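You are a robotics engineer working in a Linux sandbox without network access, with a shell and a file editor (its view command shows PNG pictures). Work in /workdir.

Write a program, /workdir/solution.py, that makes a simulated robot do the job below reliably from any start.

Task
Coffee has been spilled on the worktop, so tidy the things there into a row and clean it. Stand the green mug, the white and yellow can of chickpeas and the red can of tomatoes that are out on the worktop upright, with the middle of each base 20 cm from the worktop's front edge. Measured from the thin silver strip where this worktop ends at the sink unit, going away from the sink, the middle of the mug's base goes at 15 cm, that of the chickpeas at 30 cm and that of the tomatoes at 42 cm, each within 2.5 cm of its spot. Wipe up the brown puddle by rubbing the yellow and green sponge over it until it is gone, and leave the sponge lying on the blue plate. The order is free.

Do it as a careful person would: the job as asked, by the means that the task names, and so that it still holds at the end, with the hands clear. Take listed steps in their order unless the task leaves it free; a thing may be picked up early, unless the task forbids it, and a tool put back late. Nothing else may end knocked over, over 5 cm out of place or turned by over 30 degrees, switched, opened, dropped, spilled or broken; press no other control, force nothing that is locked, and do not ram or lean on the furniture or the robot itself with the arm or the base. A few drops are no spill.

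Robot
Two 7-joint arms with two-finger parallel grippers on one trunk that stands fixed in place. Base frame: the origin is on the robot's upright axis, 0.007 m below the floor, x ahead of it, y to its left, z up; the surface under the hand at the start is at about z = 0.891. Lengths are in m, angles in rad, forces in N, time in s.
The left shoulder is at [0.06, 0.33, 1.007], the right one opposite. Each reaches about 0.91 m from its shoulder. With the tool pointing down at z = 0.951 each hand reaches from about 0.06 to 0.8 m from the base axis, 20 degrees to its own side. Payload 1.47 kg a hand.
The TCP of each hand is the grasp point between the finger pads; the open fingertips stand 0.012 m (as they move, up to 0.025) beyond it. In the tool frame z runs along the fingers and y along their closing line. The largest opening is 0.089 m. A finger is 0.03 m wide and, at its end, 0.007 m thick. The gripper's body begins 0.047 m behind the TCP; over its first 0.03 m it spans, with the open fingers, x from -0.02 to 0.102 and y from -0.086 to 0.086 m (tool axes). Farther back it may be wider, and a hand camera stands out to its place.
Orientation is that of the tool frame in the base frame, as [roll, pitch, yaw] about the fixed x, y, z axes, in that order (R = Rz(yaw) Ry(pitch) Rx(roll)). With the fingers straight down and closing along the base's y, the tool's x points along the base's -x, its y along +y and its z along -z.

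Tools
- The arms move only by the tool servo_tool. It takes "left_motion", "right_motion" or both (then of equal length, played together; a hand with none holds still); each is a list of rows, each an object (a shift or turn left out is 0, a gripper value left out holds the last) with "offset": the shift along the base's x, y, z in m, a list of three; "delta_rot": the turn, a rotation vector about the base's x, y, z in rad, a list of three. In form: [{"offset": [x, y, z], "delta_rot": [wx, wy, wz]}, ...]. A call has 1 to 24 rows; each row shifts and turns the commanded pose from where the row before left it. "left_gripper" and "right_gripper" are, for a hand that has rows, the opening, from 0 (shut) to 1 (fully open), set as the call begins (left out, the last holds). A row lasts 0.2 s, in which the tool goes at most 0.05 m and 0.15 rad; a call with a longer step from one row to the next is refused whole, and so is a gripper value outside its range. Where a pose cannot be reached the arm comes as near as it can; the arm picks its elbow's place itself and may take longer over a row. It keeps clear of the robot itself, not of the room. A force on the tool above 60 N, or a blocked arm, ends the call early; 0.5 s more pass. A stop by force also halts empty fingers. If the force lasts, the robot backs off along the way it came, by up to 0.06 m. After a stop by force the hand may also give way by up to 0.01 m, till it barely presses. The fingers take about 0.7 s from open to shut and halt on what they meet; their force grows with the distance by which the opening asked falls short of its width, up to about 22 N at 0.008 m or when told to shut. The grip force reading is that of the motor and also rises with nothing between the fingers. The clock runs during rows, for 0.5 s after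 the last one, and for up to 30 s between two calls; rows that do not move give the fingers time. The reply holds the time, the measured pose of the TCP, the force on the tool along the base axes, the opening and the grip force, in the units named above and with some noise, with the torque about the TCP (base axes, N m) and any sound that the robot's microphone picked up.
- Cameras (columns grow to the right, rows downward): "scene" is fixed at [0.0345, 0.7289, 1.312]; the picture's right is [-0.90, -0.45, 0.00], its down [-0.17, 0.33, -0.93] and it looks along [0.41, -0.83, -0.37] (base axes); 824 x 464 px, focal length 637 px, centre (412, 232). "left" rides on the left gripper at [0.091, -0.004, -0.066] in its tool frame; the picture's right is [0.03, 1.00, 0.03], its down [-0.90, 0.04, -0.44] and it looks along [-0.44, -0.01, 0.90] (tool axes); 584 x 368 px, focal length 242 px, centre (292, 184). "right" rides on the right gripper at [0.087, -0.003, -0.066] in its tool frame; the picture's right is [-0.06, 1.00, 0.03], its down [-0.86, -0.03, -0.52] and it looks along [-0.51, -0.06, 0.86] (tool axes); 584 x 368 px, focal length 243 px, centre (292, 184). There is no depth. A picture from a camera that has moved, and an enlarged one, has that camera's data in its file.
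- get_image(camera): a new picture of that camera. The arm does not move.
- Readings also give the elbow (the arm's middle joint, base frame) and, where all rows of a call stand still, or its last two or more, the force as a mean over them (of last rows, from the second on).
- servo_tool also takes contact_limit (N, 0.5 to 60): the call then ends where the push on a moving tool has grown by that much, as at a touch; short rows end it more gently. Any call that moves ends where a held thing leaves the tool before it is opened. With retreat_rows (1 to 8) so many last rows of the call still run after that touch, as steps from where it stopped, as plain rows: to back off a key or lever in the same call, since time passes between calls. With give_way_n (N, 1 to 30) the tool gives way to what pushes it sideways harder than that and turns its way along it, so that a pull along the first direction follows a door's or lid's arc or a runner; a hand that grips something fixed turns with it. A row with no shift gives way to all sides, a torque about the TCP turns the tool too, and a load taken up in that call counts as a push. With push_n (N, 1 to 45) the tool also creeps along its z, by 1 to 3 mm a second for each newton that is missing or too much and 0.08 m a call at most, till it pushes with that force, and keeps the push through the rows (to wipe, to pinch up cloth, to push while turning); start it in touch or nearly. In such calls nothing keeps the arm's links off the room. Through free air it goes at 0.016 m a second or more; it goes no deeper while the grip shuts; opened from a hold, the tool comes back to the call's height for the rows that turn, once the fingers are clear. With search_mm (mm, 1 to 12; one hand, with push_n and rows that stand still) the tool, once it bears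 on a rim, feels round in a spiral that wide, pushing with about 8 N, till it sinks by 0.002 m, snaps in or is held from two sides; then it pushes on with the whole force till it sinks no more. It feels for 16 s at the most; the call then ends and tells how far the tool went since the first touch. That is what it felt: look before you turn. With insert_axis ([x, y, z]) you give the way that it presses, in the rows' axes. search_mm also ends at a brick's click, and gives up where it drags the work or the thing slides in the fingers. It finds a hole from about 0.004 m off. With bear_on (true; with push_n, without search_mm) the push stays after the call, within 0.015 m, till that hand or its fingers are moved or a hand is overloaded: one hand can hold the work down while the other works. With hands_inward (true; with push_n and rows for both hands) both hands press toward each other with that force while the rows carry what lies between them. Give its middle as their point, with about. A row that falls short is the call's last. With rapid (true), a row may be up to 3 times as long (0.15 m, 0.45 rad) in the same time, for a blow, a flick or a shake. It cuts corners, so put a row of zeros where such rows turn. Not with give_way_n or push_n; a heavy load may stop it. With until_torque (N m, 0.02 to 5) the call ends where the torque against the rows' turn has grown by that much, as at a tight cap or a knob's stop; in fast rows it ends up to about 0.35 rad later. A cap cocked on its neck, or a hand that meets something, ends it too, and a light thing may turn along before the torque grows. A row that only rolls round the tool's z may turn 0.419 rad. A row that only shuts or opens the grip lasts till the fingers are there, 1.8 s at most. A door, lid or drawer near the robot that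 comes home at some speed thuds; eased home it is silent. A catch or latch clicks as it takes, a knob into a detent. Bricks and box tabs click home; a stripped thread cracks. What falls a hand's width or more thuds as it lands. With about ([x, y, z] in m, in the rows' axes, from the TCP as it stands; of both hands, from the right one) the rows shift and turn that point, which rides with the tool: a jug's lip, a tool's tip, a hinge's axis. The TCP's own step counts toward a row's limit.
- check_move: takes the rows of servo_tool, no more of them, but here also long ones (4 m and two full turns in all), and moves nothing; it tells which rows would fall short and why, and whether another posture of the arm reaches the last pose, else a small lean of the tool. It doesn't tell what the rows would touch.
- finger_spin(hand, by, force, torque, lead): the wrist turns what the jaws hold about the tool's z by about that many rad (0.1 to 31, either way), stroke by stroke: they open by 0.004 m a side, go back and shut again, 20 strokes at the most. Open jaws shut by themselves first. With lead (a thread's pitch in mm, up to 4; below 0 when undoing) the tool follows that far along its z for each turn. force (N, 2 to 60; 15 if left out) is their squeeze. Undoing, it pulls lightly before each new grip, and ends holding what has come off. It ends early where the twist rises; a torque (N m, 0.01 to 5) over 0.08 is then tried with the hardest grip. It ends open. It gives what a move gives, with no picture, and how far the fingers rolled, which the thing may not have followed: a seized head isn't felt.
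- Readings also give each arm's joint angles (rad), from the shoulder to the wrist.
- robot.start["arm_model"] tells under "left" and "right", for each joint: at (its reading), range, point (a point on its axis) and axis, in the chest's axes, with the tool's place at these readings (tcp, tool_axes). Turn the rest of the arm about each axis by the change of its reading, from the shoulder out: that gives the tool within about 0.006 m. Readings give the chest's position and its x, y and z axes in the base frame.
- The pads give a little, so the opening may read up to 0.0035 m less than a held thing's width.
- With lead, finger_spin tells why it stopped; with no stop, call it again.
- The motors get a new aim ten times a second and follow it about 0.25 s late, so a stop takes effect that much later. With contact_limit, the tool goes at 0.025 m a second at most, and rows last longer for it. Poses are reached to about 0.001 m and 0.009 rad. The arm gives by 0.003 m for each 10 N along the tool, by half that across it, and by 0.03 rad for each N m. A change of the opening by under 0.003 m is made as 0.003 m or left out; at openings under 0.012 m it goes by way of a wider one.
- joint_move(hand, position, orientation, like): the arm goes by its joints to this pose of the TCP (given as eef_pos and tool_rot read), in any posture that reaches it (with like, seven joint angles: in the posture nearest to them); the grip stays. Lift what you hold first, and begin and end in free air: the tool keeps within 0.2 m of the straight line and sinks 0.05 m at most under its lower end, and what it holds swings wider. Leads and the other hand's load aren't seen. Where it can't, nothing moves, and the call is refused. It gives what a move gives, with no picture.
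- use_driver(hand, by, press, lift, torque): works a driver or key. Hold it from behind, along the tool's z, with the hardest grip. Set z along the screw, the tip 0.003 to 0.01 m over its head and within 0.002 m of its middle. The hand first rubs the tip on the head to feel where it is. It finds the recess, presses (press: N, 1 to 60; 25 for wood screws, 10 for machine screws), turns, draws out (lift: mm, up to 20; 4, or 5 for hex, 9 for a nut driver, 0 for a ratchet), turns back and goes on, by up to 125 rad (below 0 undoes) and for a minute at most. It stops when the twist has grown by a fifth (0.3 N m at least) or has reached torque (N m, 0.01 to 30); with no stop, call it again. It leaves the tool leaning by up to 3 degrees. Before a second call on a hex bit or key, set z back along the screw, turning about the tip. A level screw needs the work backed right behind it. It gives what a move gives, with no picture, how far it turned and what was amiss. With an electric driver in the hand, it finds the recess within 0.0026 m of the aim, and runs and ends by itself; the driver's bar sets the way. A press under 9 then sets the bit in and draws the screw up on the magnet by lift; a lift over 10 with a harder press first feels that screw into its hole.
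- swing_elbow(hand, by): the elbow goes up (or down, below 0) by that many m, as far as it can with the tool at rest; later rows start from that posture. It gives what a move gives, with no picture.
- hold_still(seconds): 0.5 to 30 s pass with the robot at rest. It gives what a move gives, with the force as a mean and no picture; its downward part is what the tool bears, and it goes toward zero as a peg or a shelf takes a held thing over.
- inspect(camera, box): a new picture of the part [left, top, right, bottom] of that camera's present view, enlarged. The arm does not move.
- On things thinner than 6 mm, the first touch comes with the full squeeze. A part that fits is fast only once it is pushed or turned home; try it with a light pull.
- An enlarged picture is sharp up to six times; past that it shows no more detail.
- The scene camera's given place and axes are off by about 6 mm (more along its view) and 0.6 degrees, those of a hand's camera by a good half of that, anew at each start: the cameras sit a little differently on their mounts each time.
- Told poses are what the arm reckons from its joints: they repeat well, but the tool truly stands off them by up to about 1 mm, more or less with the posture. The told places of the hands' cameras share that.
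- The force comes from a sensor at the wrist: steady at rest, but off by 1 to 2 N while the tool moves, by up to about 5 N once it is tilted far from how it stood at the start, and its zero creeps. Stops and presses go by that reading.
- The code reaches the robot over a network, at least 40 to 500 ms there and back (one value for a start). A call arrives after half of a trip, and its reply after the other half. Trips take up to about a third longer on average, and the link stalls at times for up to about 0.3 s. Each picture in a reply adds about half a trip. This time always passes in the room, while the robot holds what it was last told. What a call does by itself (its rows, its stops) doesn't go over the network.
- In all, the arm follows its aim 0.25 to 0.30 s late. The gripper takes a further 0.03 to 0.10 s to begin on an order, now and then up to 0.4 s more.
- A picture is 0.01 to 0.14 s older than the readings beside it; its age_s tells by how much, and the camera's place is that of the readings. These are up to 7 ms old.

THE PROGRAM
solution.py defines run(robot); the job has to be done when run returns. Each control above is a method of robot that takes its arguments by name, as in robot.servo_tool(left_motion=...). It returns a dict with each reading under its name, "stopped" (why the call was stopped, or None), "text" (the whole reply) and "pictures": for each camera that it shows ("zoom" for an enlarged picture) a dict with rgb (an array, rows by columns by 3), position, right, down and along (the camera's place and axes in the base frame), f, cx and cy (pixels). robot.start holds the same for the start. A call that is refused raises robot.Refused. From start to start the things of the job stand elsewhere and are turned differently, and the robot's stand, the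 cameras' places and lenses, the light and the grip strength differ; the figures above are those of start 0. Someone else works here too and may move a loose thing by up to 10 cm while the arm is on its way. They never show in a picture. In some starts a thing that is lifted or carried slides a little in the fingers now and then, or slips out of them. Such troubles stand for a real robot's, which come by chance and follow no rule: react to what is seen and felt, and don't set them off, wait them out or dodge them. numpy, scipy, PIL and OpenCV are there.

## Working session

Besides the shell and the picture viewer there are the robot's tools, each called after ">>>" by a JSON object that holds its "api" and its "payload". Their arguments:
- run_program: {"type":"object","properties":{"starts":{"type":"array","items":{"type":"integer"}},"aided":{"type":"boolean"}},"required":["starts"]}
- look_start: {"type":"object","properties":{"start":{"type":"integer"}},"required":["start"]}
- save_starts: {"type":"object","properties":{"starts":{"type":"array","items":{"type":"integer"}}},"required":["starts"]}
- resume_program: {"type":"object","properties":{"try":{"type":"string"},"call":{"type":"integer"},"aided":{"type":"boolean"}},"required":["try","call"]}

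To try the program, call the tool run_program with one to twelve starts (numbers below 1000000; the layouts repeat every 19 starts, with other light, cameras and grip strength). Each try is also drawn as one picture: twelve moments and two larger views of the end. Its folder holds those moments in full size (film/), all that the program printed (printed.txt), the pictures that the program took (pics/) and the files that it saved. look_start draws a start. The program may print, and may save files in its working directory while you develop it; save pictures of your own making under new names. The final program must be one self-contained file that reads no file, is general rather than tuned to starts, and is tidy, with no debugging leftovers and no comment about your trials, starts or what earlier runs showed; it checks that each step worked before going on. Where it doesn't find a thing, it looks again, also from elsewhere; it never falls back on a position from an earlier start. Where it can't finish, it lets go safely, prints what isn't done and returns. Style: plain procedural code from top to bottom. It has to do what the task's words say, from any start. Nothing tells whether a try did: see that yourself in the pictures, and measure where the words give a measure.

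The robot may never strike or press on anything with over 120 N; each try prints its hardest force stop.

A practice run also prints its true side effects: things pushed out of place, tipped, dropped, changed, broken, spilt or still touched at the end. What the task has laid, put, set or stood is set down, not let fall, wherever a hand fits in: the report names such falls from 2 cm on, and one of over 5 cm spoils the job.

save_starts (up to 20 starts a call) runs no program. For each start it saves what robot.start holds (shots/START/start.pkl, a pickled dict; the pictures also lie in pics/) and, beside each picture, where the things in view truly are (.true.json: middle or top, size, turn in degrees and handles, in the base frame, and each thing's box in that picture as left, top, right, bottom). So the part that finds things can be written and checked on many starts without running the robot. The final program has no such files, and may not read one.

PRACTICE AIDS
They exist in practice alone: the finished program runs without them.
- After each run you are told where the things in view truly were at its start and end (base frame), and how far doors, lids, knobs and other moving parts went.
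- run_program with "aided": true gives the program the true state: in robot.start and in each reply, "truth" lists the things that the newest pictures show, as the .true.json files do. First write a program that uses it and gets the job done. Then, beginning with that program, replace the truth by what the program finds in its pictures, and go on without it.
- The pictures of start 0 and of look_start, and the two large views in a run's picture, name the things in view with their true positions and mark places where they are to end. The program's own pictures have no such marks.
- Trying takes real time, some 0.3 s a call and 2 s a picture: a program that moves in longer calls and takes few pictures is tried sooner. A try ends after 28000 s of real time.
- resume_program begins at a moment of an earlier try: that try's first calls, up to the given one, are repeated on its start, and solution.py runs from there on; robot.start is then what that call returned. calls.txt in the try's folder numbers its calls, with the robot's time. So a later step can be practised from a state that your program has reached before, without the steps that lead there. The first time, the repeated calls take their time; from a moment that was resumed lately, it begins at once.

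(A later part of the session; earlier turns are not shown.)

```bash
cd /workdir && ls && ls runs && wc -l src/*.py && cat src/10_head.py src/20_pics.py src/30_frame.py
```

```text
dev
pics
runs
shots
solution.py
src
start0
002_start9
003_start1
004_start0
004_start1
005_start10
005_start13
005_start15
005_start16
005_start18
005_start2
005_start3
005_start4
005_start5
005_start7
005_start8
005_start9
006_start10
006_start18
006_start4
   74 src/10_head.py
  144 src/20_pics.py
   52 src/30_frame.py
  158 src/40_things.py
  182 src/50_move.py
  126 src/60_plan.py
  161 src/70_job.py
  897 total
"""Stand the mug and the two cans in a row, wipe up the coffee, lay the sponge on the plate.

Everything is measured with the hand cameras. A hand's "heading" is the direction, seen from
above, in which its camera stands out; the fingers point down and close across that direction.
"""
import itertools

import cv2
import numpy as np
from scipy import ndimage, optimize, signal
from scipy.spatial.transform import Rotation

ROW_FROM_EDGE = 0.20
FROM_STRIP = {"mug": 0.15, "chickpeas": 0.30, "tomatoes": 0.42}
NEAR_ENOUGH = 0.01
CLEAN = 0.022                   # brown tint that can't be told from the worktop's own shading

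COLOUR = {"mug": "green", "chickpeas": "yellow", "tomatoes": "red"}
WIDEST_RADIUS = 0.041
SPONGE = np.array([0.09, 0.06, 0.032])
PLATE_RIM = 0.019
USUAL_HEIGHT = 0.89             # only to aim the first pictures; the real height is measured

SIDE = {"left": 1, "right": -1}
SHOULDER = {"left": np.array([0.06, 0.33]), "right": np.array([0.06, -0.33])}
EASY_REACH = 0.61
WRIST_RANGE = 2.65              # of the heading, to either side of the direction from the shoulder
OPENING = 0.089
CAN_GRIP, SPONGE_GRIP = 0.052, 0.043
GRIP_DEPTH = 0.027              # of the grasp point under a can's lid or the mug's rim
LIFT = 0.018
TRAVEL_HEIGHT = 0.2
RUB_FORCE, RUB_RADIUS, RUB_ROUNDS = 6.0, 0.02, 6

# Viewpoints: left hand's x and y, right hand's x and y, height over the worktop, heading, tilt.
FRONT_VIEWPOINTS = [((0.38, 0.28), (0.38, -0.08), 0.28, np.pi, 0.0),
                    ((0.42, 0.10), (0.42, -0.28), 0.28, np.pi, 0.0)]
SIDE_VIEWPOINTS = [((0.46, 0.24), (0.46, -0.18), 0.26, np.pi / 2, 0.45)]
TOP_VIEWPOINTS = [((0.48, 0.12), (0.48, -0.28), 0.28, 0.0, 0.0),
                  ((0.55, 0.21), (0.55, -0.17), 0.27, 0.0, 0.42),
                  ((0.46, 0.31), (0.46, -0.04), 0.30, 0.0, 0.3)]


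class Setback(Exception):
    """A step did not go as planned; the hand lets go and the robot looks at everything again."""


def unit(angle):
    return np.stack([np.cos(angle), np.sin(angle)], -1)


def bearing(vector):
    return np.arctan2(vector[1], vector[0])


def wrap(angle, period=2 * np.pi):
    return (angle + period / 2) % period - period / 2


def apart(a, b):
    return np.linalg.norm(np.asarray(a) - b, axis=-1)


def at_height(xy, z):
    xy = np.asarray(xy, float)
    return np.stack(np.broadcast_arrays(xy[..., 0], xy[..., 1], z), -1)


def grid(middle, half_x, half_y, step, angle=0.0):
    """Level points around a middle; the first index runs along the angle, the second across it."""
    a, b = (step * np.arange(-round(half / step), round(half / step) + 1) for half in (half_x, half_y))
    return np.asarray(middle) + a[:, None, None] * unit(angle) + b[None, :, None] * unit(angle + np.pi / 2)


# ---------------------------------------------------------------- pictures

def make_view(hand, picture, tcp, tool_rot, opening, z):
    """A picture with its camera's pose, balanced so that the grey worktop is neutral."""
    rgb = picture["rgb"].astype(np.float32)
    axes = Rotation.from_matrix([picture["right"], picture["down"], picture["along"]]).as_matrix()
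    view = {"hand": hand, "f": picture["f"], "middle": np.array([picture["cx"], picture["cy"]]) - 0.5,
            "told_eye": np.array(picture["position"]), "told_axes": axes,
            "eye": np.array(picture["position"]), "axes": axes}
    pixels = np.stack(np.indices(rgb.shape[:2])[::-1], -1)
    to_tool = Rotation.from_euler("xyz", tool_rot).as_matrix()
    ray = rays(view, pixels) @ to_tool
    eye = (view["eye"] - tcp) @ to_tool
    fingers = np.zeros(rgb.shape[:2], bool)
    for x in (-0.018, 0.0, 0.018):
        hit = eye + ray * ((x - eye[0]) / np.minimum(ray[..., :1], -1e-6))
        out, ahead = np.abs(hit[..., 1]) - opening / 2, hit[..., 2]
        fingers |= (ahead < 0.02) & (out > -0.008) & (out < 0.022 - 0.5 * np.minimum(ahead, 0))
    soft = cv2.GaussianBlur(rgb, (0, 0), 1.0)
    top = soft.max(-1)
    plain = (top > 50) & (soft.min(-1) > 0.65 * top) & (np.abs(to_level(view, pixels, z)[..., 0] - 0.57) < 0.17)
    white = np.median(soft[plain] if plain.sum() > 500 else soft.reshape(-1, 3), axis=0) + 1e-3
    view["colour"] = soft / white
    view["grey"] = (rgb / white).mean(-1)
    dark = ndimage.binary_opening(fingers & (view["colour"].max(-1) < 0.3), iterations=2)
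    view["clear"] = (~ndimage.binary_dilation(dark, iterations=5)).astype(np.float32)
    hue, saturation, value = np.moveaxis(cv2.cvtColor(view["colour"], cv2.COLOR_RGB2HSV), -1, 0)
    for name, middle, spread, least in (("red", 0, 15, 0.5), ("brown", 30, 16, 0.5), ("yellow", 50, 16, 0.35),
                                        ("green", 125, 42, 0.35), ("blue", 215, 25, 0.5)):
        mask = (np.abs(wrap(hue - middle, 360)) < spread) & (saturation > least) & (value > 0.1)
        view[name] = mask * view["clear"]
    return view


def correct(view, mount):
    """Put the camera where it really sits: mount holds a shift and a turn in the camera's axes."""
    view["eye"] = view["told_eye"] + mount[:3] @ view["told_axes"]
    view["axes"] = Rotation.from_rotvec(mount[3:6]).as_matrix() @ view["told_axes"]
    return view


def rays(view, pixels):
    return at_height((pixels - view["middle"]) / view["f"], 1.0) @ view["axes"]


def to_pixels(view, points):
    local = (points - view["eye"]) @ view["axes"].T
    return view["middle"] + view["f"] * local[..., :2] / np.maximum(local[..., 2:], 1e-3)


def to_level(view, pixels, z):
    ray = rays(view, pixels)
    return view["eye"][:2] + ray[..., :2] * (z - view["eye"][2]) / np.minimum(ray[..., 2:], -1e-6)


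def sample(view, points, *layers):
    """What the view's layers show at a two-dimensional array of points; 0 outside the picture."""
    pixels = to_pixels(view, points).astype(np.float32)
    return [cv2.remap(view[layer], pixels, None, cv2.INTER_LINEAR) for layer in layers]


def blur(image, sigma):
    return cv2.GaussianBlur(image.astype(np.float32), (0, 0), sigma)


def inner(clear, margin):
    return cv2.erode((clear > 0.99).astype(np.uint8), np.ones((2 * margin + 1,) * 2, np.uint8)) > 0


def summit(score):
    """The place of the highest value, to a fraction of a cell."""
    peak = np.array(np.unravel_index(np.argmax(score), score.shape))
    place = peak.astype(float)
    for axis, step in enumerate(np.eye(score.ndim, dtype=int)):
        if 0 < peak[axis] < score.shape[axis] - 1:
            a, b, c = score[tuple(peak - step)], score[tuple(peak)], score[tuple(peak + step)]
            place[axis] += 0.5 * (c - a) / max(2 * b - a - c, 1e-9)
    return place


# ---------------------------------------------------------------- the worktop

def speckle(view, xy, z):
    """The surface's pattern as seen from straight above, with even contrast."""
    grey, clear = sample(view, at_height(xy, z), "grey", "clear")
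    pattern = blur(grey, 0.8) - blur(grey, 3.0)
    seen = inner(clear, 5)
    return seen * pattern / np.sqrt(blur(pattern ** 2, 3.0) + 1e-6), seen


def rough_height(pairs):
    """The height at which the worktop's pattern is the same in both views of each pair."""
    heights = np.arange(0.78, 1.02, 0.002)
    score = np.zeros(len(heights))
    for a, b in pairs:
        xy = grid([0.55, (a["eye"][1] + b["eye"][1]) / 2], 0.18, 0.2, 0.003)
        score += [np.mean(speckle(a, xy, z)[0] * speckle(b, xy, z)[0]) for z in heights]
    return heights[np.argmax(ndimage.gaussian_filter1d(score, 1.0))]


def match_patches(views, z):
    """Patches of worktop that two views have in common, as (view, pixels, view, pixels)."""
    step, half, reach = 0.0015, 14, 16
    xy = grid([0.52, np.mean([view["eye"][1] for view in views])], 0.24, 0.36, step)
    maps = [speckle(view, xy, z) for view in views]
    edge = half + reach
    matches = []
    for i, j in itertools.combinations(range(len(views)), 2):
        both = inner(maps[i][1] & maps[j][1], half)
        here, there = [], []
        for r, c in itertools.product(*(range(edge, n - edge, 16) for n in both.shape)):
            if both[r, c]:
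                score = cv2.matchTemplate(maps[j][0][r - edge:r + edge + 1, c - edge:c + edge + 1],
                                          maps[i][0][r - half:r + half + 1, c - half:c + half + 1],
                                          cv2.TM_CCOEFF_NORMED)
                if score.max() > 0.45 and np.sum(score > 0.8 * score.max()) < 16:
                    here.append(xy[r, c])
                    there.append(xy[r, c] + step * (summit(score) - reach))
        if here:
            matches.append((views[i], to_pixels(views[i], at_height(here, z)),
                            views[j], to_pixels(views[j], at_height(there, z))))
    return matches


def fit_mount(views, z):
    """How one camera sits off its told pose, the worktop's height, and how many patches agree."""
    matches = match_patches(views, z)
    if not matches:
        return np.zeros(6), z, 0

    def misfit(guess):
        for view in views:
            correct(view, guess)
        return np.concatenate([to_level(a, p, guess[6]) - to_level(b, q, guess[6]) for a, p, b, q in matches])

    spread = np.repeat([0.003, 0.006], 3)
    guess = np.append(np.zeros(6), z)
    for scale in (0.01, 0.005, 0.003, 0.002, 0.001, 0.001):
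        weight = 1 / (1 + (apart(misfit(guess), 0) / scale) ** 2)
        guess = optimize.least_squares(
            lambda g: np.append(weight[:, None] * misfit(g) / 0.002, g[:6] / spread), guess, x_scale=0.003).x
    return guess[:6], guess[6], int(np.sum(apart(misfit(guess), 0) < 0.0015))


def find_front_edge(views, z):
    """The line where the lighter, greyer worktop begins, as (inward direction, distance from the base)."""
    step, turn = 0.002, np.radians(0.2)
    xy = grid([0.42, -0.1], 0.26, 0.52, step)
    rise, count = np.zeros(xy.shape[:2]), np.zeros(xy.shape[:2])
    for view in views:
        colour, clear = sample(view, at_height(xy, z), "colour", "clear")
        seen = inner(clear, 3)
        plain = inner((colour.min(-1) > 0.55 * colour.max(-1)) & (colour.max(-1) > 0.25), 2)
        change = np.gradient(ndimage.gaussian_filter(np.log(colour + 0.02), (0.7, 2, 0)), axis=0)
        lighter = np.clip(change.mean(-1) / 0.06, -0.3, 1)
        greyer = np.clip((change[..., 2] - change[..., :2].mean(-1)) / 0.03, -0.3, 1)
        rise += seen * plain * (0.5 * lighter + greyer * (xy[..., 0] < view["eye"][0] + 0.04))
        count += seen
    rise /= np.maximum(count, 3)
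    angles, distances = np.arange(-100, 101) * turn, np.arange(0.2, 0.62, step)
    score = np.zeros((len(angles), len(distances)))
    for i, angle in enumerate(angles):
        lines = distances[:, None, None] * unit(angle) + grid([0, 0], 0, 0.6, 0.004, angle)
        score[i] = ndimage.map_coordinates(rise, np.moveaxis((lines - xy[0, 0]) / step, -1, 0), order=1).mean(1)
    i, j = summit(score)
    DBG["edge"] = score
    return (angles[0] + i * turn, distances[0] + j * step) if score.max() > 0.08 else None


def find_strip(views, z, inward, distance):
    """The point where the middle of the silver strip meets the front edge."""
    step = 0.001
    xy = grid((distance + 0.155) * unit(inward) + 0.35 * unit(inward + np.pi / 2), 0.15, 0.3, step, inward)
    lines, count = np.zeros(xy.shape[:2]), np.zeros(xy.shape[:2])
    for view in views:
        grey, clear = sample(view, at_height(xy, z), "grey", "clear")
        seen = inner(clear, 6)
        change = np.gradient(ndimage.gaussian_filter(grey, (8, 1.2)), axis=1)
        lines += seen * np.minimum(np.abs(change) / 0.02, 1)
        count += seen
    score = np.ones(xy.shape[1])
    for part in (slice(0, 50), slice(50, 170), slice(170, None)):
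        line = ndimage.gaussian_filter1d(lines[part].sum(0) / np.maximum(count[part].sum(0), 50), 1.0)
        line = np.maximum(line - ndimage.percentile_filter(line, 25, 61), 0) + 0.01
        score *= np.max([np.sqrt(np.roll(line, half) * np.roll(line, -half)) for half in range(8, 13)], 0)
    DBG["strip"] = np.cbrt(score)
    return xy[0, np.argmax(score)] - 0.005 * unit(inward) if np.cbrt(score.max()) > 0.15 else None


DBG = {}


def on_worktop(world, from_strip, from_edge):
    return world["corner"] + from_strip * unit(world["inward"] - np.pi / 2) + from_edge * unit(world["inward"])
```

```bash
cd /workdir && cat src/40_things.py src/50_move.py
```

```text
# ---------------------------------------------------------------- the things

def roundness(view, xy, z):
    """For each point: how well the edges at this height form circles around it, and how much of them is seen."""
    step = apart(xy[0, 0], xy[1, 0])
    grey, clear = sample(view, at_height(xy, z), "grey", "clear")
    seen = inner(clear, 2)
    dx, dy = np.gradient(blur(grey, 0.7))
    edges = seen * (dx + 1j * dy) ** 2 / (dx ** 2 + dy ** 2 + 0.03 ** 2)
    around = grid([0, 0], 0.044, 0.044, step) @ [1, 1j]
    ring = (np.abs(around) > 0.022) & (np.abs(around) < 0.044)
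    ring = ring / ring.sum()
    circles = signal.fftconvolve(edges, ring * np.exp(-2j * np.angle(around)), "same").real
    return circles, signal.fftconvolve(seen, ring, "same")


def joint_roundness(views, xy, heights):
    scores = []
    for z in heights:
        circles, seen = np.sum([roundness(view, xy, z) for view in views], axis=0)
        scores.append(circles / np.maximum(seen, 1.5))
    return np.array(scores)


def wall_colour(views, xy, z, top):
    """The name of the thing whose colour shows most on a round wall at this place, if any does."""
    share = dict.fromkeys(COLOUR, 0.0)
    area = 1e-6
    for view in views:
        angles = np.linspace(0, 2 * np.pi, 48, endpoint=False)
        wall = at_height(xy + 0.036 * unit(angles), np.linspace(z + 0.002, top - 0.002, 40)[:, None])
        toward = view["eye"] - wall
        facing = np.maximum(np.sum(toward[..., :2] * unit(angles), -1) / apart(toward, 0), 0) ** 2
        clear, *colours = sample(view, wall, "clear", *COLOUR.values())
        area += np.sum(facing * clear)
        for name, colour in zip(COLOUR, colours):
            share[name] += np.sum(facing * colour)
    name = max(share, key=share.get)
    DBG["share"] = np.array(list(share.values())) / area
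    return name if share[name] / area > (0.3 if name == "mug" else 0.02) else None


def find_handle(views, z, xy):
    """The direction in which green stands out of the mug's wall in every view."""
    angles = np.radians(np.arange(-180, 180, 2))
    green = 0
    for out in (0.052, 0.06, 0.068):
        points = at_height(xy + out * unit(angles), z + np.linspace(0.025, 0.085, 13)[:, None])
        votes, seen = np.sum([sample(view, points, "green", "clear") for view in views], axis=0)
        green = green + np.sum((votes / np.maximum(seen, 1)) ** 4, axis=0)
    return angles[np.argmax(ndimage.gaussian_filter1d(green, 3, mode="wrap"))]


def find_standing(views, z, tops):
    """The mug and the cans, by their round tops and the colour of their walls; tops holds known heights."""
    xy = grid([0.5, 0.1], 0.26, 0.5, 0.002)
    heights = list(tops.values()) if len(tops) == len(COLOUR) else z + np.arange(0.085, 0.13, 0.004)
    rough = joint_roundness(views, xy, heights).max(0)
    found = {}
    for _ in range(6):
        if len(found) == len(COLOUR) or rough.max() < 0.12:
            break
        place = xy[np.unravel_index(np.argmax(rough), rough.shape)]
        rough[apart(xy, place) < 0.055] = 0
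        name = wall_colour(views, place, z, z + 0.105)
        if name is None or name in found:
            continue
        near = grid(place, 0.06, 0.06, 0.001)
        heights = [tops[name]] if name in tops else z + np.arange(0.076, 0.138, 0.003)
        score = joint_roundness(views, near, heights)
        k, i, j = summit(score)
        DBG[name] = score.max()
        if score.max() > 0.2 and (name in tops or 0 < k < len(heights) - 1):
            found[name] = {"xy": near[0, 0] + 0.001 * np.array([i, j]), "top": heights[0] + 0.003 * k, "angle": 0.0}
    if "mug" in found:
        found["mug"]["angle"] = find_handle(views, z, found["mug"]["xy"])
    return found


def recheck_top(view, thing):
    """Whether the view covers a mug's or can's top, and its middle if it is still about there."""
    near = grid(thing["xy"], 0.06, 0.06, 0.001)
    score, seen = (values[45:-45, 45:-45] for values in roundness(view, near, thing["top"]))
    xy = near[45, 45] + 0.001 * summit(score)
    DBG["re"] = score.max()
    return seen.min() > 0.9, xy if score.max() > 0.2 and apart(xy, thing["xy"]) < 0.013 else None


def find_sponge(views, z):
    """The sponge's middle and long direction, from the oblong of its upper face."""
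    xy = grid([0.5, -0.15], 0.26, 0.5, 0.0015)
    best, least = None, 0.45
    for face in ("green", "yellow"):
        votes, seen = np.sum([sample(view, at_height(xy, z + SPONGE[2]), face, "clear") for view in views], axis=0)
        mask = ndimage.binary_fill_holes(ndimage.binary_opening(votes > 0.6 * np.maximum(seen, 1), iterations=3))
        labels, count = ndimage.label(mask)
        for label in range(1, count + 1):
            points = xy[labels == label]
            middle, sides, angle = cv2.minAreaRect(points.astype(np.float32))
            filled = len(points) * 0.0015 ** 2 / (sides[0] * sides[1])
            misfit = np.abs(np.array([max(sides), min(sides)]) / SPONGE[:2] - 1).sum() + 2 * abs(1 - filled)
            if misfit < least and np.all(seen[ndimage.binary_dilation(labels == label, iterations=2)] > 0.5):
                least = misfit
                best = {"xy": np.array(middle), "angle": np.radians(angle + 90 * (sides[1] > sides[0]))}
    DBG["sponge"] = least
    return best


def find_plate(views, z, radii):
    """The plate's middle and radius, from as much of its blue rim as is in view."""
    step = 0.002
    xy = grid([0.5, -0.3], 0.3, 0.44, step)
    rim, count = 0, 0
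    for view in views:
        blue, green, yellow, clear = sample(view, at_height(xy, z + PLATE_RIM), "blue", "green", "yellow", "clear")
        seen = inner(clear * (green + yellow < 0.5), 3)
        dx, dy = np.gradient(blur(ndimage.binary_fill_holes(blue > 0.5), 1.0))
        rim, count = rim + seen * (dx + 1j * dy), count + seen
    rim = rim / np.maximum(count, 1)
    around = grid([0, 0], 0.13, 0.13, step) @ [1, 1j]
    scores = []
    for radius in radii:
        ring = np.exp(-0.5 * ((np.abs(around) - radius) / 0.003) ** 2 - 1j * np.angle(around))
        scores.append(signal.fftconvolve(rim, ring * step / (2 * np.pi * radius), "same").real)
    k, i, j = np.unravel_index(np.argmax(scores), np.shape(scores))
    DBG["plate"] = np.max(scores)
    return {"xy": xy[i, j], "radius": radii[k]} if np.max(scores) > 0.12 else None


def find_puddle(views, world):
    """Points that cover the largest brown patch lying flat on the front part of the worktop."""
    xy = grid(on_worktop(world, 0.5, 0.19), 0.19, 0.5, 0.002, world["inward"])
    votes, seen = np.sum([sample(view, at_height(xy, world["z"]), "brown", "clear") for view in views], axis=0)
    mask = ndimage.binary_fill_holes(ndimage.binary_opening(votes > 0.5 * np.maximum(seen, 2), iterations=2))
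    labels, count = ndimage.label(mask)
    points = max((xy[labels == label] for label in range(1, count + 1)), key=len, default=[])
    return points if len(points) > 100 else None


def stain_left(view, world):
    """How much browner than the worktop around it the puddle's place is; None if it is hidden."""
    puddle = world["puddle"]
    xy = grid(puddle.mean(0), 0.09, 0.09, 0.002)
    off = apart(xy[:, :, None], puddle[::3]).min(-1)
    colour, clear, *others = sample(view, at_height(xy, world["z"]), "colour", "clear", "blue", "green", "red")
    seen = inner(clear * (sum(others) < 0.5), 5)
    inside, around = seen & (off < 0.008), seen & (off > 0.01) & (off < 0.035)
    if inside.sum() < 0.85 * np.sum(off < 0.008) or around.sum() < 300:
        return None
    tint = np.log((colour[..., 0] + 0.02) / (colour[..., 2] + 0.02))
    terms = at_height(xy - puddle.mean(0), 1.0)
    shading = optimize.least_squares(lambda c: terms[around] @ c - tint[around], np.zeros(3),
                                     loss="cauchy", f_scale=0.02).x
    excess = blur(seen * (tint - terms @ shading), 3.0) / np.maximum(blur(seen, 3.0), 0.3)
    DBG["excess"] = excess * seen; DBG["col"] = colour
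    return float(excess[inside].max())


# ---------------------------------------------------------------- moving

def tcp(state, hand):
    return np.array(state[hand + "_eef_pos"])


def attitude(heading, tilt):
    return Rotation.from_euler("ZXY", [heading, np.pi, tilt])


def heading_of(state, hand):
    """The hand's heading, counted through the side on which the wrist joint is free to turn."""
    closing = Rotation.from_euler("xyz", state[hand + "_tool_rot"]).apply([0, 1, 0])
    rough = bearing(tcp(state, hand) - state[hand + "_elbow"]) + SIDE[hand] * state[hand + "_joint angles"][6]
    return rough + wrap(bearing(closing) + np.pi / 2 - rough)


def move_hands(robot, state, goals, step=0.04, **options):
    """Go straight to each hand's (position, heading, tilt); tells whether the move ran to its end."""
    now, count = {}, 1
    for hand, (position, heading, tilt) in goals.items():
        turn = Rotation.from_euler("xyz", state[hand + "_tool_rot"])
        angles = np.array([heading_of(state, hand), np.arcsin(turn.as_matrix()[2, 0])])
        now[hand] = turn, angles
        count = max(count, int(apart(position, tcp(state, hand)) / step) + 1,
                    int(apart(angles, [heading, tilt]) / 0.14) + 1)
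    rows = {hand + "_motion": [] for hand in goals}
    for hand, (position, heading, tilt) in goals.items():
        turn, angles = now[hand]
        for between in np.linspace(angles, [heading, tilt], count + 1)[1:]:
            rows[hand + "_motion"].append({"offset": ((position - tcp(state, hand)) / count).tolist(),
                                           "delta_rot": (attitude(*between) * turn.inv()).as_rotvec().tolist()})
            turn = attitude(*between)
    for first in range(0, count, 24):
        state.update(robot.servo_tool(**{key: some[first:first + 24] for key, some in rows.items()}, **options))
        if state["stopped"]:
            return False
    return True


def move(robot, state, hand, xy, z, heading, step=0.04, **options):
    """Take one hand to a pose with the fingers down, and make sure that it got there."""
    goal = at_height(xy, z)
    if not move_hands(robot, state, {hand: (goal, heading, 0.0)}, step, **options):
        raise Setback(f"the {hand} hand was stopped on its way")
    if apart(tcp(state, hand), goal) > 0.008:
        raise Setback(f"the {hand} hand did not reach its place")


def move_vertically(robot, state, hand, z, step, **options):
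    goal = at_height(tcp(state, hand)[:2], z), heading_of(state, hand), 0.0
    return move_hands(robot, state, {hand: goal}, step, **options)


def set_grip(robot, state, hand, opening):
    state.update(robot.servo_tool(**{hand + "_motion": [{}], hand + "_gripper": opening / OPENING}))


def holds(state, hand):
    return state[hand + "_grip_force"] > 2.5 and 0.035 < state[hand + "_grip_width"] < OPENING - 0.002


def let_go(robot, state, world, hand):
    """Lower whatever the hand holds until it rests, open the fingers and rise clear of it."""
    if holds(state, hand):
        soft = state[hand + "_grip_width"] < SPONGE[1]
        move_vertically(robot, state, hand, world["z"] + 0.022, 0.003, contact_limit=3.5 if soft else 6.0)
    for _ in range(3):
        if state[hand + "_grip_width"] < OPENING - 0.002:
            set_grip(robot, state, hand, OPENING)
    if tcp(state, hand)[2] < world["z"] + 0.15:
        move_vertically(robot, state, hand, world["z"] + 0.16, 0.012)


# ---------------------------------------------------------------- looking

def look(robot, state, world, *hands):
    """Pictures from the hands' cameras, once the arms have come to rest."""
    state.update(robot.hold_still(seconds=0.5))
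    views = []
    for hand in hands:
        picture = robot.get_image(camera=hand)["pictures"][hand]
        view = make_view(hand, picture, tcp(state, hand), state[hand + "_tool_rot"],
                         state[hand + "_grip_width"], world["z"])
        views.append(correct(view, world["mounts"][hand]))
    return views


def look_from(robot, state, world, viewpoints, shift):
    low = {hand: (at_height(0.9 * tcp(state, hand)[:2] + 0.1 * SHOULDER[hand], world["z"] + TRAVEL_HEIGHT),
                  heading_of(state, hand), 0.0)
           for hand in SIDE if tcp(state, hand)[2] < world["z"] + TRAVEL_HEIGHT - 0.01}
    if low:
        move_hands(robot, state, low)
    way = {hand: np.sign(heading_of(state, hand)) if abs(heading_of(state, hand)) > 3 else -SIDE[hand]
           for hand in SIDE}
    views = []
    for *places, height, heading, tilt in viewpoints:
        move_hands(robot, state, {hand: (at_height(shift + xy, world["z"] + height), way[hand] * heading, tilt)
                                  for hand, xy in zip(SIDE, places)})
        views += look(robot, state, world, *SIDE)
    return views


def other_shift(attempt):
    """A different displacement of the viewpoints for each further attempt."""
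    return 0.03 * min(attempt, 1) * unit(2.1 * attempt)


def survey(robot, state, world):
    """Calibrate both cameras and measure the worktop and the puddle. Returns the views that it took."""
    for attempt in range(3):
        views = look_from(robot, state, world, FRONT_VIEWPOINTS, other_shift(attempt))
        world["z"] = rough_height([views[0::2], views[1::2]])
        views += look_from(robot, state, world, SIDE_VIEWPOINTS + TOP_VIEWPOINTS, other_shift(attempt))
        mounts, heights, agreeing = zip(*(fit_mount(views[i::2], world["z"]) for i in range(2)))
        DBG["cal"] = (heights, agreeing)
        if min(agreeing) < 60 or np.ptp(heights) > 0.012:
            continue
        world["z"] = np.mean(heights)
        for hand, mount, height, level in zip(SIDE, mounts, heights, views):
            world["mounts"][hand] = mount + np.append(level["told_axes"][:, 2] * (world["z"] - height), [0, 0, 0])
        for view in views:
            correct(view, world["mounts"][view["hand"]])
        edge = find_front_edge(views, world["z"])
        corner = edge and find_strip(views[0::2], world["z"], *edge)
        if corner is None:
            continue
        world.update(inward=edge[0], corner=corner)
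        world["puddle"] = find_puddle(views, world)
        return views
    return None


def note_things(world, views):
    """Replace what is known of the things by what the views show; tells whether all were found."""
    things = find_standing(views, world["z"], world["tops"])
    world["tops"].update({name: thing["top"] for name, thing in things.items()})
    things["sponge"] = find_sponge(views, world["z"])
    things["plate"] = find_plate(views, world["z"], np.arange(0.085, 0.115, 0.002))
    world["things"] = {name: thing for name, thing in things.items() if thing}
    if world["puddle"] is None:
        world["puddle"] = find_puddle(views, world)
    elif world["rubbed"]:
        stains = [stain_left(view, world) for view in views if view["hand"] == "right"]
        DBG["stains"] = stains
        stains = [stain for stain in stains if stain is not None]
        if not stains:
            return False
        world["clean"] = min(stains) < CLEAN
    return len(world["things"]) == len(COLOUR) + 2 and world["puddle"] is not None


def look_around(robot, state, world):
    """Find all things anew, from more and other viewpoints if one of them is missing."""
    shift = on_worktop(world, 0.39, 0.13) - [0.5, 0.0]
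    for attempt in range(3):
        viewpoints = FRONT_VIEWPOINTS + SIDE_VIEWPOINTS + TOP_VIEWPOINTS if attempt else TOP_VIEWPOINTS
        if note_things(world, look_from(robot, state, world, viewpoints, 0.6 * shift + other_shift(attempt))):
            return


def look_closely(robot, state, world, hand, name):
    """Measure a thing under the hand again, and check that the others in view have stayed put."""
    view, = look(robot, state, world, hand)
    things = world["things"]
    for other in COLOUR.keys() & things.keys() - {name}:
        covered, xy = recheck_top(view, things[other])
        if covered and xy is None and apart(things[other]["xy"], view["eye"][:2]) < view["eye"][2] - things[other]["top"]:
            raise Setback(f"the {other} is no longer where it stood")
    if name == "sponge":
        seen = find_sponge([view], sponge_base(world))
    else:
        xy = recheck_top(view, things[name])[1]
        seen = None if xy is None else {"xy": xy}
    if seen is None or apart(seen["xy"], things[name]["xy"]) > 0.02:
        raise Setback(f"the {name} is no longer where it was")
    change = seen["xy"] - things[name]["xy"]
    things[name].update(seen)
    return change
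```

```bash
cd /workdir && cat src/60_plan.py src/70_job.py; cat dev/tail.py dev/build.sh
```

```text
# ---------------------------------------------------------------- planning
# Things and the hand are sets of upright cylinders: rows of x, y, radius and height. The height is
# that of the top for what stands on the worktop, and that of the underside for what the hand moves.

def spot(world, name):
    return on_worktop(world, FROM_STRIP[name], ROW_FROM_EDGE)


def sponge_base(world):
    """The height of the sponge's underside: on the worktop, in the plate's well or on its rim."""
    sponge, plate = world["things"]["sponge"], world["things"].get("plate")
    if plate is None:
        return world["z"]
    out = apart(sponge["xy"], plate["xy"]) / plate["radius"]
    return world["z"] + np.interp(out, [0.2, 0.8, 1.1, 1.3], [0.006, 0.016, 0.012, 0.0])


def outline(world, name):
    thing = world["things"][name]
    if name == "plate":
        return [[*thing["xy"], thing["radius"], world["z"] + PLATE_RIM]]
    if name == "sponge":
        return [[*(thing["xy"] + along * unit(thing["angle"])), 0.034, sponge_base(world) + SPONGE[2]]
                for along in (-0.02, 0.02)]
    body = [[*thing["xy"], WIDEST_RADIUS, thing["top"] + 0.005]]
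    handle = [[*(thing["xy"] + out * unit(thing["angle"])), 0.011, thing["top"] - 0.005] for out in (0.05, 0.068)]
    return body + handle if name == "mug" else body


def obstacles(world, *skipped):
    rows = [row for name in world["things"] if name not in skipped for row in outline(world, name)]
    return np.array(rows).reshape(-1, 4)


def hand_parts(opening):
    """The fingers, their links, the body and the camera, around the grasp point at heading 0."""
    parts = [[0.085, 0, 0.025, 0.045], [0.05, 0, 0.025, 0.07], [0, 0, 0.055, 0.075], [-0.045, 0, 0.03, 0.09]]
    for side in (-1, 1):
        parts += [[x, side * (opening / 2 + out), radius, under] for x, out, radius, under in (
            (-0.009, 0.004, 0.007, -0.02), (0.009, 0.004, 0.007, -0.02), (0, 0.007, 0.016, 0.018),
            (0, 0.023, 0.02, 0.042))]
    return np.array(parts)


def turned(xy, angle):
    return xy[..., :1] * unit(angle) + xy[..., 1:2] * unit(angle + np.pi / 2)


def room(parts, xy, z, heading, others):
    """The smallest gap between the parts and the other cylinders, for each place and heading."""
    middles = np.asarray(xy)[..., None, :] + turned(parts, np.asarray(heading)[..., None])
    beside = apart(middles[..., None, :], others[:, :2]) - parts[:, 2:3] - others[:, 2]
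    above = z + parts[:, 3:] - others[:, 3]
    return np.maximum(beside, above).min((-1, -2), initial=1.0)


def headings_at(hand, xy):
    """The headings that the wrist allows at this place."""
    middle = bearing(xy - SHOULDER[hand])
    return middle - WRIST_RANGE, middle + WRIST_RANGE


def comfort(gap):
    """A gap's worth: steep where it is small, flat from about 3 cm on."""
    return -np.exp(-np.maximum(gap, -0.05) / 0.01)


def plan_route(world, parts, start, goal, z, headings, others):
    """The best way over the worktop by one waypoint, as (worth, gap, [(place, heading), ...])."""
    vias = grid((start + goal) / 2, 0.12, 0.12, 0.04, world["inward"]).reshape(-1, 2)
    depth = (vias - world["corner"]) @ unit(world["inward"])
    vias = vias[(depth > 0.04) & (depth < ROW_FROM_EDGE + 0.01) | (apart(vias, (start + goal) / 2) < 0.001)]
    share = np.linspace(0, 1, 10)[:, None, None]
    places = np.concatenate([start + share * (vias - start), vias + share[1:] * (goal - vias)])
    gaps = room(parts, places, z, np.linspace(*headings, len(places))[:, None], others).min(0)
    worth = comfort(gaps) - 3 * (apart(vias, start) + apart(vias, goal) - apart(start, goal))
    best = np.argmax(worth)
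    detour = [(vias[best], np.mean(headings))] if apart(vias[best], (start + goal) / 2) > 0.001 else []
    return worth[best], gaps[best], detour + [(goal, headings[1])]


def plan_transfer(world, name):
    """The hand, the heading and the route with most room for taking a mug or can to its spot."""
    thing, goal, others = world["things"][name], spot(world, name), obstacles(world, name)
    start, z = thing["xy"], thing["top"] - GRIP_DEPTH
    load = np.array(outline(world, name))
    plans = []
    for hand in SIDE:
        stretch = max(apart([start, goal], SHOULDER[hand]).max() - EASY_REACH, 0)
        low, high = headings_at(hand, goal)
        for heading, turn in itertools.product(np.arange(*headings_at(hand, start), 0.13), (0, 0.6, -0.6, 1.2, -1.2)):
            askew = abs(wrap(heading - thing["angle"], np.pi)) if name == "mug" else 0.0
            if stretch > 0.05 or askew > 0.75 or not low < heading + turn < high:
                continue
            held = np.c_[turned(load[:, :2] - start, -heading), load[:, 2], np.full(len(load), world["z"] - z)]
            worth, gap, route = plan_route(world, np.vstack([hand_parts(2 * WIDEST_RADIUS), held]), start, goal,
                                           z + LIFT, (heading, heading + turn), others)
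            ends = room(hand_parts(OPENING), [start, goal], z, [heading, heading + turn], others)
            worth += comfort(ends).sum() - 20 * stretch - 0.3 * abs(turn) - 0.2 * askew - 0.02 * abs(heading)
            worth -= 0.2 * apart(goal, SHOULDER[hand])
            plans.append({"worth": worth, "gap": min(gap, ends.min()), "name": name, "hand": hand,
                          "heading": heading, "route": route})
    return max((plan for plan in plans if plan["gap"] > -0.01), key=lambda plan: plan["worth"], default=None)


def sponge_parts():
    return np.vstack([hand_parts(SPONGE_GRIP + 0.004), [[x, 0, 0.034, -SPONGE[2]] for x in (-0.02, 0.02)]])


def plan_rubbing(world, hand):
    """The heading and the loop that keep the sponge on the whole puddle and the hand off its neighbours."""
    puddle, parts, others = world["puddle"][::5], sponge_parts(), obstacles(world, "sponge")
    middle = (puddle.min(0) + puddle.max(0)) / 2
    circle = RUB_RADIUS * unit(np.linspace(0, 2 * np.pi, 10, endpoint=False))
    loops = grid(middle, 0.015, 0.015, 0.005).reshape(-1, 1, 2) + circle
    plans = []
    for heading in np.arange(*headings_at(hand, middle), 0.13):
        under = np.all(np.abs(turned(puddle - loops[:, :, None], -heading)) < SPONGE[:2] / 2 - 0.003, -1)
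        cover = np.percentile(under.mean(1), 1, axis=1) + under.mean((1, 2))
        gaps = room(parts, loops, world["z"] + SPONGE[2] - 0.005, heading, others).min(1)
        toward_dishes = np.max(turned(parts, heading) @ unit(world["inward"]) + parts[:, 2])
        worth = 2 * cover + comfort(gaps) - 10 * toward_dishes
        plans.append((worth.max(), heading, loops[np.argmax(worth)]))
    return max(plans, key=lambda plan: plan[0])[1:]


# ---------------------------------------------------------------- the job

def pick_up(robot, state, world, hand, name, heading, z, opening):
    """Hover over a thing until it is seen at rest between the fingers, then feel down and grip it."""
    thing, other = world["things"][name], "left" if hand == "right" else "right"
    aside = at_height([0.4, 0.42 * SIDE[other]], world["z"] + 0.26), 0.0, 0.0
    move_hands(robot, state, {other: aside, hand: (at_height(0.9 * thing["xy"] + 0.1 * SHOULDER[hand],
                                                             world["z"] + TRAVEL_HEIGHT), heading, 0.0)})
    move(robot, state, hand, thing["xy"], world["z"] + 0.16, heading)
    look_closely(robot, state, world, hand, name)
    hover = z + (0.04 if name == "sponge" else 0.055)
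    across = unit(heading + np.pi / 2)
    for sideways in (0.0, 0.003, -0.003):
        for _ in range(4):
            move(robot, state, hand, thing["xy"], hover, heading, 0.005, contact_limit=5.0)
            change = look_closely(robot, state, world, hand, name)
            if abs(change @ across) < 0.003 and apart(change, 0) < 0.006:
                break
        else:
            raise Setback(f"the {name} does not stay still")
        xy = thing["xy"] + sideways * across
        move(robot, state, hand, xy, hover - 0.004, heading)
        if move_hands(robot, state, {hand: (at_height(xy, z), heading, 0.0)}, 0.004, contact_limit=4.0):
            set_grip(robot, state, hand, opening)
            if not holds(state, hand):
                raise Setback(f"the fingers did not close on the {name}")
            return
        move_vertically(robot, state, hand, hover, 0.01)
    raise Setback(f"the fingers do not go down around the {name}")


def carry(robot, state, hand, z, route):
    """Lift to a height and follow a route slowly, stopping where the load meets anything or slips."""
    move_vertically(robot, state, hand, z, 0.005)
    for xy, heading in route:
        if holds(state, hand):
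            move(robot, state, hand, xy, z, heading, 0.01, contact_limit=4.0)
    if not holds(state, hand):
        raise Setback(f"the {hand} hand lost its hold")


def stand_on_spot(robot, state, world, plan):
    name, hand = plan["name"], plan["hand"]
    z = world["things"][name]["top"] - GRIP_DEPTH
    pick_up(robot, state, world, hand, name, plan["heading"], z, CAN_GRIP)
    carry(robot, state, hand, z + LIFT, plan["route"])
    let_go(robot, state, world, hand)


def take_sponge(robot, state, world, hand):
    sponge, z = world["things"]["sponge"], sponge_base(world) + SPONGE[2] - 0.002
    low, high = headings_at(hand, sponge["xy"])
    headings = [heading for heading in sponge["angle"] + np.pi * np.arange(-2, 3) if low < heading < high]
    gaps = room(hand_parts(OPENING), sponge["xy"], z, headings, obstacles(world, "sponge", "plate"))
    wanted = 0.0 if world["clean"] or world["puddle"] is None else plan_rubbing(world, hand)[0]
    heading = headings[np.argmax(comfort(gaps) - 0.03 * np.abs(np.array(headings) - wanted))]
    pick_up(robot, state, world, hand, "sponge", heading, z, SPONGE_GRIP)


def carry_sponge(robot, state, world, hand, goal, heading, z):
    route = plan_route(world, sponge_parts(), tcp(state, hand)[:2], goal, z,
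                       (heading_of(state, hand), heading), obstacles(world, "sponge"))[2]
    carry(robot, state, hand, z, route)


def rub_puddle(robot, state, world, hand):
    heading, loop = plan_rubbing(world, hand)
    lift = LIFT + (PLATE_RIM if sponge_base(world) > world["z"] else 0.0)
    carry_sponge(robot, state, world, hand, loop.mean(0), heading, world["z"] + SPONGE[2] + lift)
    if move_vertically(robot, state, hand, world["z"] + 0.02, 0.003, contact_limit=3.5):
        raise Setback("the sponge did not meet the worktop")
    path = np.vstack([loop.mean(0), loop, loop, loop[0], loop.mean(0)])
    rows = [{"offset": [*shift, 0.0]} for shift in np.diff(path, axis=0).tolist()]
    for _ in range(RUB_ROUNDS):
        state.update(robot.servo_tool(**{hand + "_motion": rows}, push_n=RUB_FORCE))
        if state["stopped"] or not holds(state, hand):
            raise Setback("the rubbing was cut short")
    world["rubbed"] = True


def lay_sponge_on_plate(robot, state, world, hand):
    """Bring the sponge over the plate's middle as it is seen from there, and set it down."""
    plate, came_from = world["things"]["plate"], tcp(state, hand)
    z = came_from[2] + PLATE_RIM + LIFT + 0.003
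    low, high = headings_at(hand, plate["xy"])
    heading = np.clip(heading_of(state, hand), low, high)
    sweep = -0.9 if heading > (low + high) / 2 else 0.9
    for _ in range(6):
        carry_sponge(robot, state, world, hand, plate["xy"], heading, z)
        seen = find_plate(look(robot, state, world, hand), world["z"], [plate["radius"]])
        if seen is None:
            heading = np.clip(heading + sweep, low, high)
        elif apart(seen["xy"], plate["xy"]) < 0.008:
            let_go(robot, state, world, hand)
            return
        else:
            plate.update(seen)
    carry_sponge(robot, state, world, hand, came_from[:2], heading, z)
    raise Setback("the plate is no longer where it stood")


def work_left(world):
    """What the last look showed to be still undone, in words, by name."""
    things, left = world["things"], {}
    for name in FROM_STRIP:
        if name not in things:
            left[name] = f"the {name}: not seen standing on the worktop"
        elif apart(things[name]["xy"], spot(world, name)) > NEAR_ENOUGH:
            left[name] = f"the {name}: {100 * apart(things[name]['xy'], spot(world, name)):.1f} cm off the spot"
    if not world["clean"]:
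        left["puddle"] = "the puddle: " + ("not found" if world["puddle"] is None else "not wiped away")
    if not ("sponge" in things and "plate" in things
            and apart(things["sponge"]["xy"], things["plate"]["xy"]) < 0.03):
        left["sponge"] = "the sponge: not seen lying on the plate"
    return left


def next_step(robot, state, world):
    """Do one of the things that are left; tells whether there was one that could be tried."""
    things, left = world["things"], work_left(world)
    plans = [plan_transfer(world, name) for name in FROM_STRIP if name in left and name in things]
    if any(plans):
        stand_on_spot(robot, state, world, max(filter(None, plans), key=lambda plan: min(plan["gap"], 0.015)))
        return True
    to_wipe = "puddle" in left and world["puddle"] is not None
    if "sponge" not in things or not (to_wipe or "sponge" in left and "plate" in things):
        return False
    take_sponge(robot, state, world, "right")
    if to_wipe:
        rub_puddle(robot, state, world, "right")
    if "plate" not in things:
        raise Setback("the plate was not found")
    lay_sponge_on_plate(robot, state, world, "right")
    return True


def run(robot):
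    state = dict(robot.start)
    world = {"z": USUAL_HEIGHT, "mounts": {hand: np.zeros(6) for hand in SIDE}, "tops": {}, "things": {},
             "puddle": None, "rubbed": False, "clean": False}
    DBG["world"] = world
    try:
        views = survey(robot, state, world)
        if views is None:
            print("Nothing is done: the worktop's front edge and the silver strip could not be measured.")
            return
        if not note_things(world, views):
            look_around(robot, state, world)
        for _ in range(20):
            try:
                if not next_step(robot, state, world):
                    break
            except (Setback, robot.Refused) as trouble:
                print(f"Looking again: {trouble}.")
                for hand in SIDE:
                    let_go(robot, state, world, hand)
            look_around(robot, state, world)
    except robot.Refused as refusal:
        print(f"Stopping: {refusal}")
    left = work_left(world)
    print("Not done: " + "; ".join(left.values()) + "." if left else "Done.")


_run = run
def run(robot):
    import pickle, copy, time, sys
    log = open('log.txt', 'w', buffering=1); shots = []; last = dict(robot.start); notes = []
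    np.set_printoptions(precision=4, suppress=True, linewidth=200, legacy='1.25')
    class Proxy:
        start = robot.start; Refused = robot.Refused
        def __getattr__(self, name):
            def call(**kw):
                r = getattr(robot, name)(**kw); last.update(r)
                f = sys._getframe(1); st = []
                while f and f.f_code.co_name != 'run': st.append(f.f_code.co_name); f = f.f_back
                tag = '/'.join(x for x in st[::-1] if x not in ('next_step', 'move_hands', 'look', 'stand_on_spot'))
                if name == 'get_image':
                    h = kw['camera']
                    shots.append(dict(hand=h, tag=tag, t=last['t'], pic=r['pictures'][h], truth=r.get('truth', []), pos=last[h + '_eef_pos'], rot=last[h + '_tool_rot'], w=last[h + '_grip_width']))
                elif name == 'servo_tool':
                    hs = [h for h in SIDE if h + '_motion' in kw]
                    if len(hs) == 1 or r['stopped']:
                        h = hs[0]
                        log.write(f"{r['t']} {tag} {h[0]} {r[h + '_eef_pos']} {heading_of(last, h):.2f} F{r[h + '_wrist_force']} w {r[h + '_grip_width']} {r[h + '_grip_force']} {(r['stopped'] or '').replace('the force on the tool changed by as much as was asked', 'TOUCH').split('; the commanded')[0]}\n")
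                r = dict(r); r.pop('truth', None)
                return r
            return call
    g = globals()
    def spy(fn, show):
        f = g.setdefault('_o_' + fn, g[fn])
        def w(*a, **k):
            t = time.process_time(); r = f(*a, **k); log.write(f"   # {fn} [{len(shots)}] {time.process_time() - t:.1f}s {show(r, *a)}\n"); return r
        w.__code__ = w.__code__.replace(co_name='look')
        g[fn] = w
    def nt(r, world, views):
        notes.append((len(shots), copy.deepcopy(world), {k: DBG.get(k) for k in (*COLOUR, 'sponge', 'plate', 'stains')}))
        return f"{r} " + ' '.join(f"{n} {t['xy']} {DBG.get(n, 0):.2f}" for n, t in world['things'].items()) + f" stains {DBG.get('stains')}"
    close = []
    def lc(r, robot, state, world, hand, name):
        close.append((len(shots) - 1, name, world['things'][name]['xy'].copy()))
        return f"{name} {world['things'][name]['xy']} change {r} score {DBG.get('sponge' if name == 'sponge' else 're'):.2f}"
    spy('note_things', nt); spy('look_closely', lc)
    spy('plan_transfer', lambda r, *a: r and f"{r['name']} {r['hand']} gap {r['gap']:.3f} head {r['heading']:.2f} {[(p, round(h, 2)) for p, h in r['route']]}")
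    spy('plan_rubbing', lambda r, w, h: f"{r[0]:.2f} {r[1].mean(0) - w['puddle'].mean(0)}")
    spy('find_plate', lambda r, *a: f"{r and r['xy']} {DBG['plate']:.2f}")
    try:
        _run(Proxy())
    finally:
        for s in shots: s['pic'] = dict(s['pic'], rgb=cv2.imencode('.png', s['pic']['rgb'])[1])
        e = DBG['edge'].max(0) if 'edge' in DBG else None
        pickle.dump(dict(shots=shots, notes=notes, close=close, cal=DBG.get('cal'), edge=e, strip=DBG.get('strip')), open('shots.pkl', 'wb'))
#!/bin/bash
cd /workdir
cat src/*.py dev/tail.py > solution.py; python3 -c "import solution"
```

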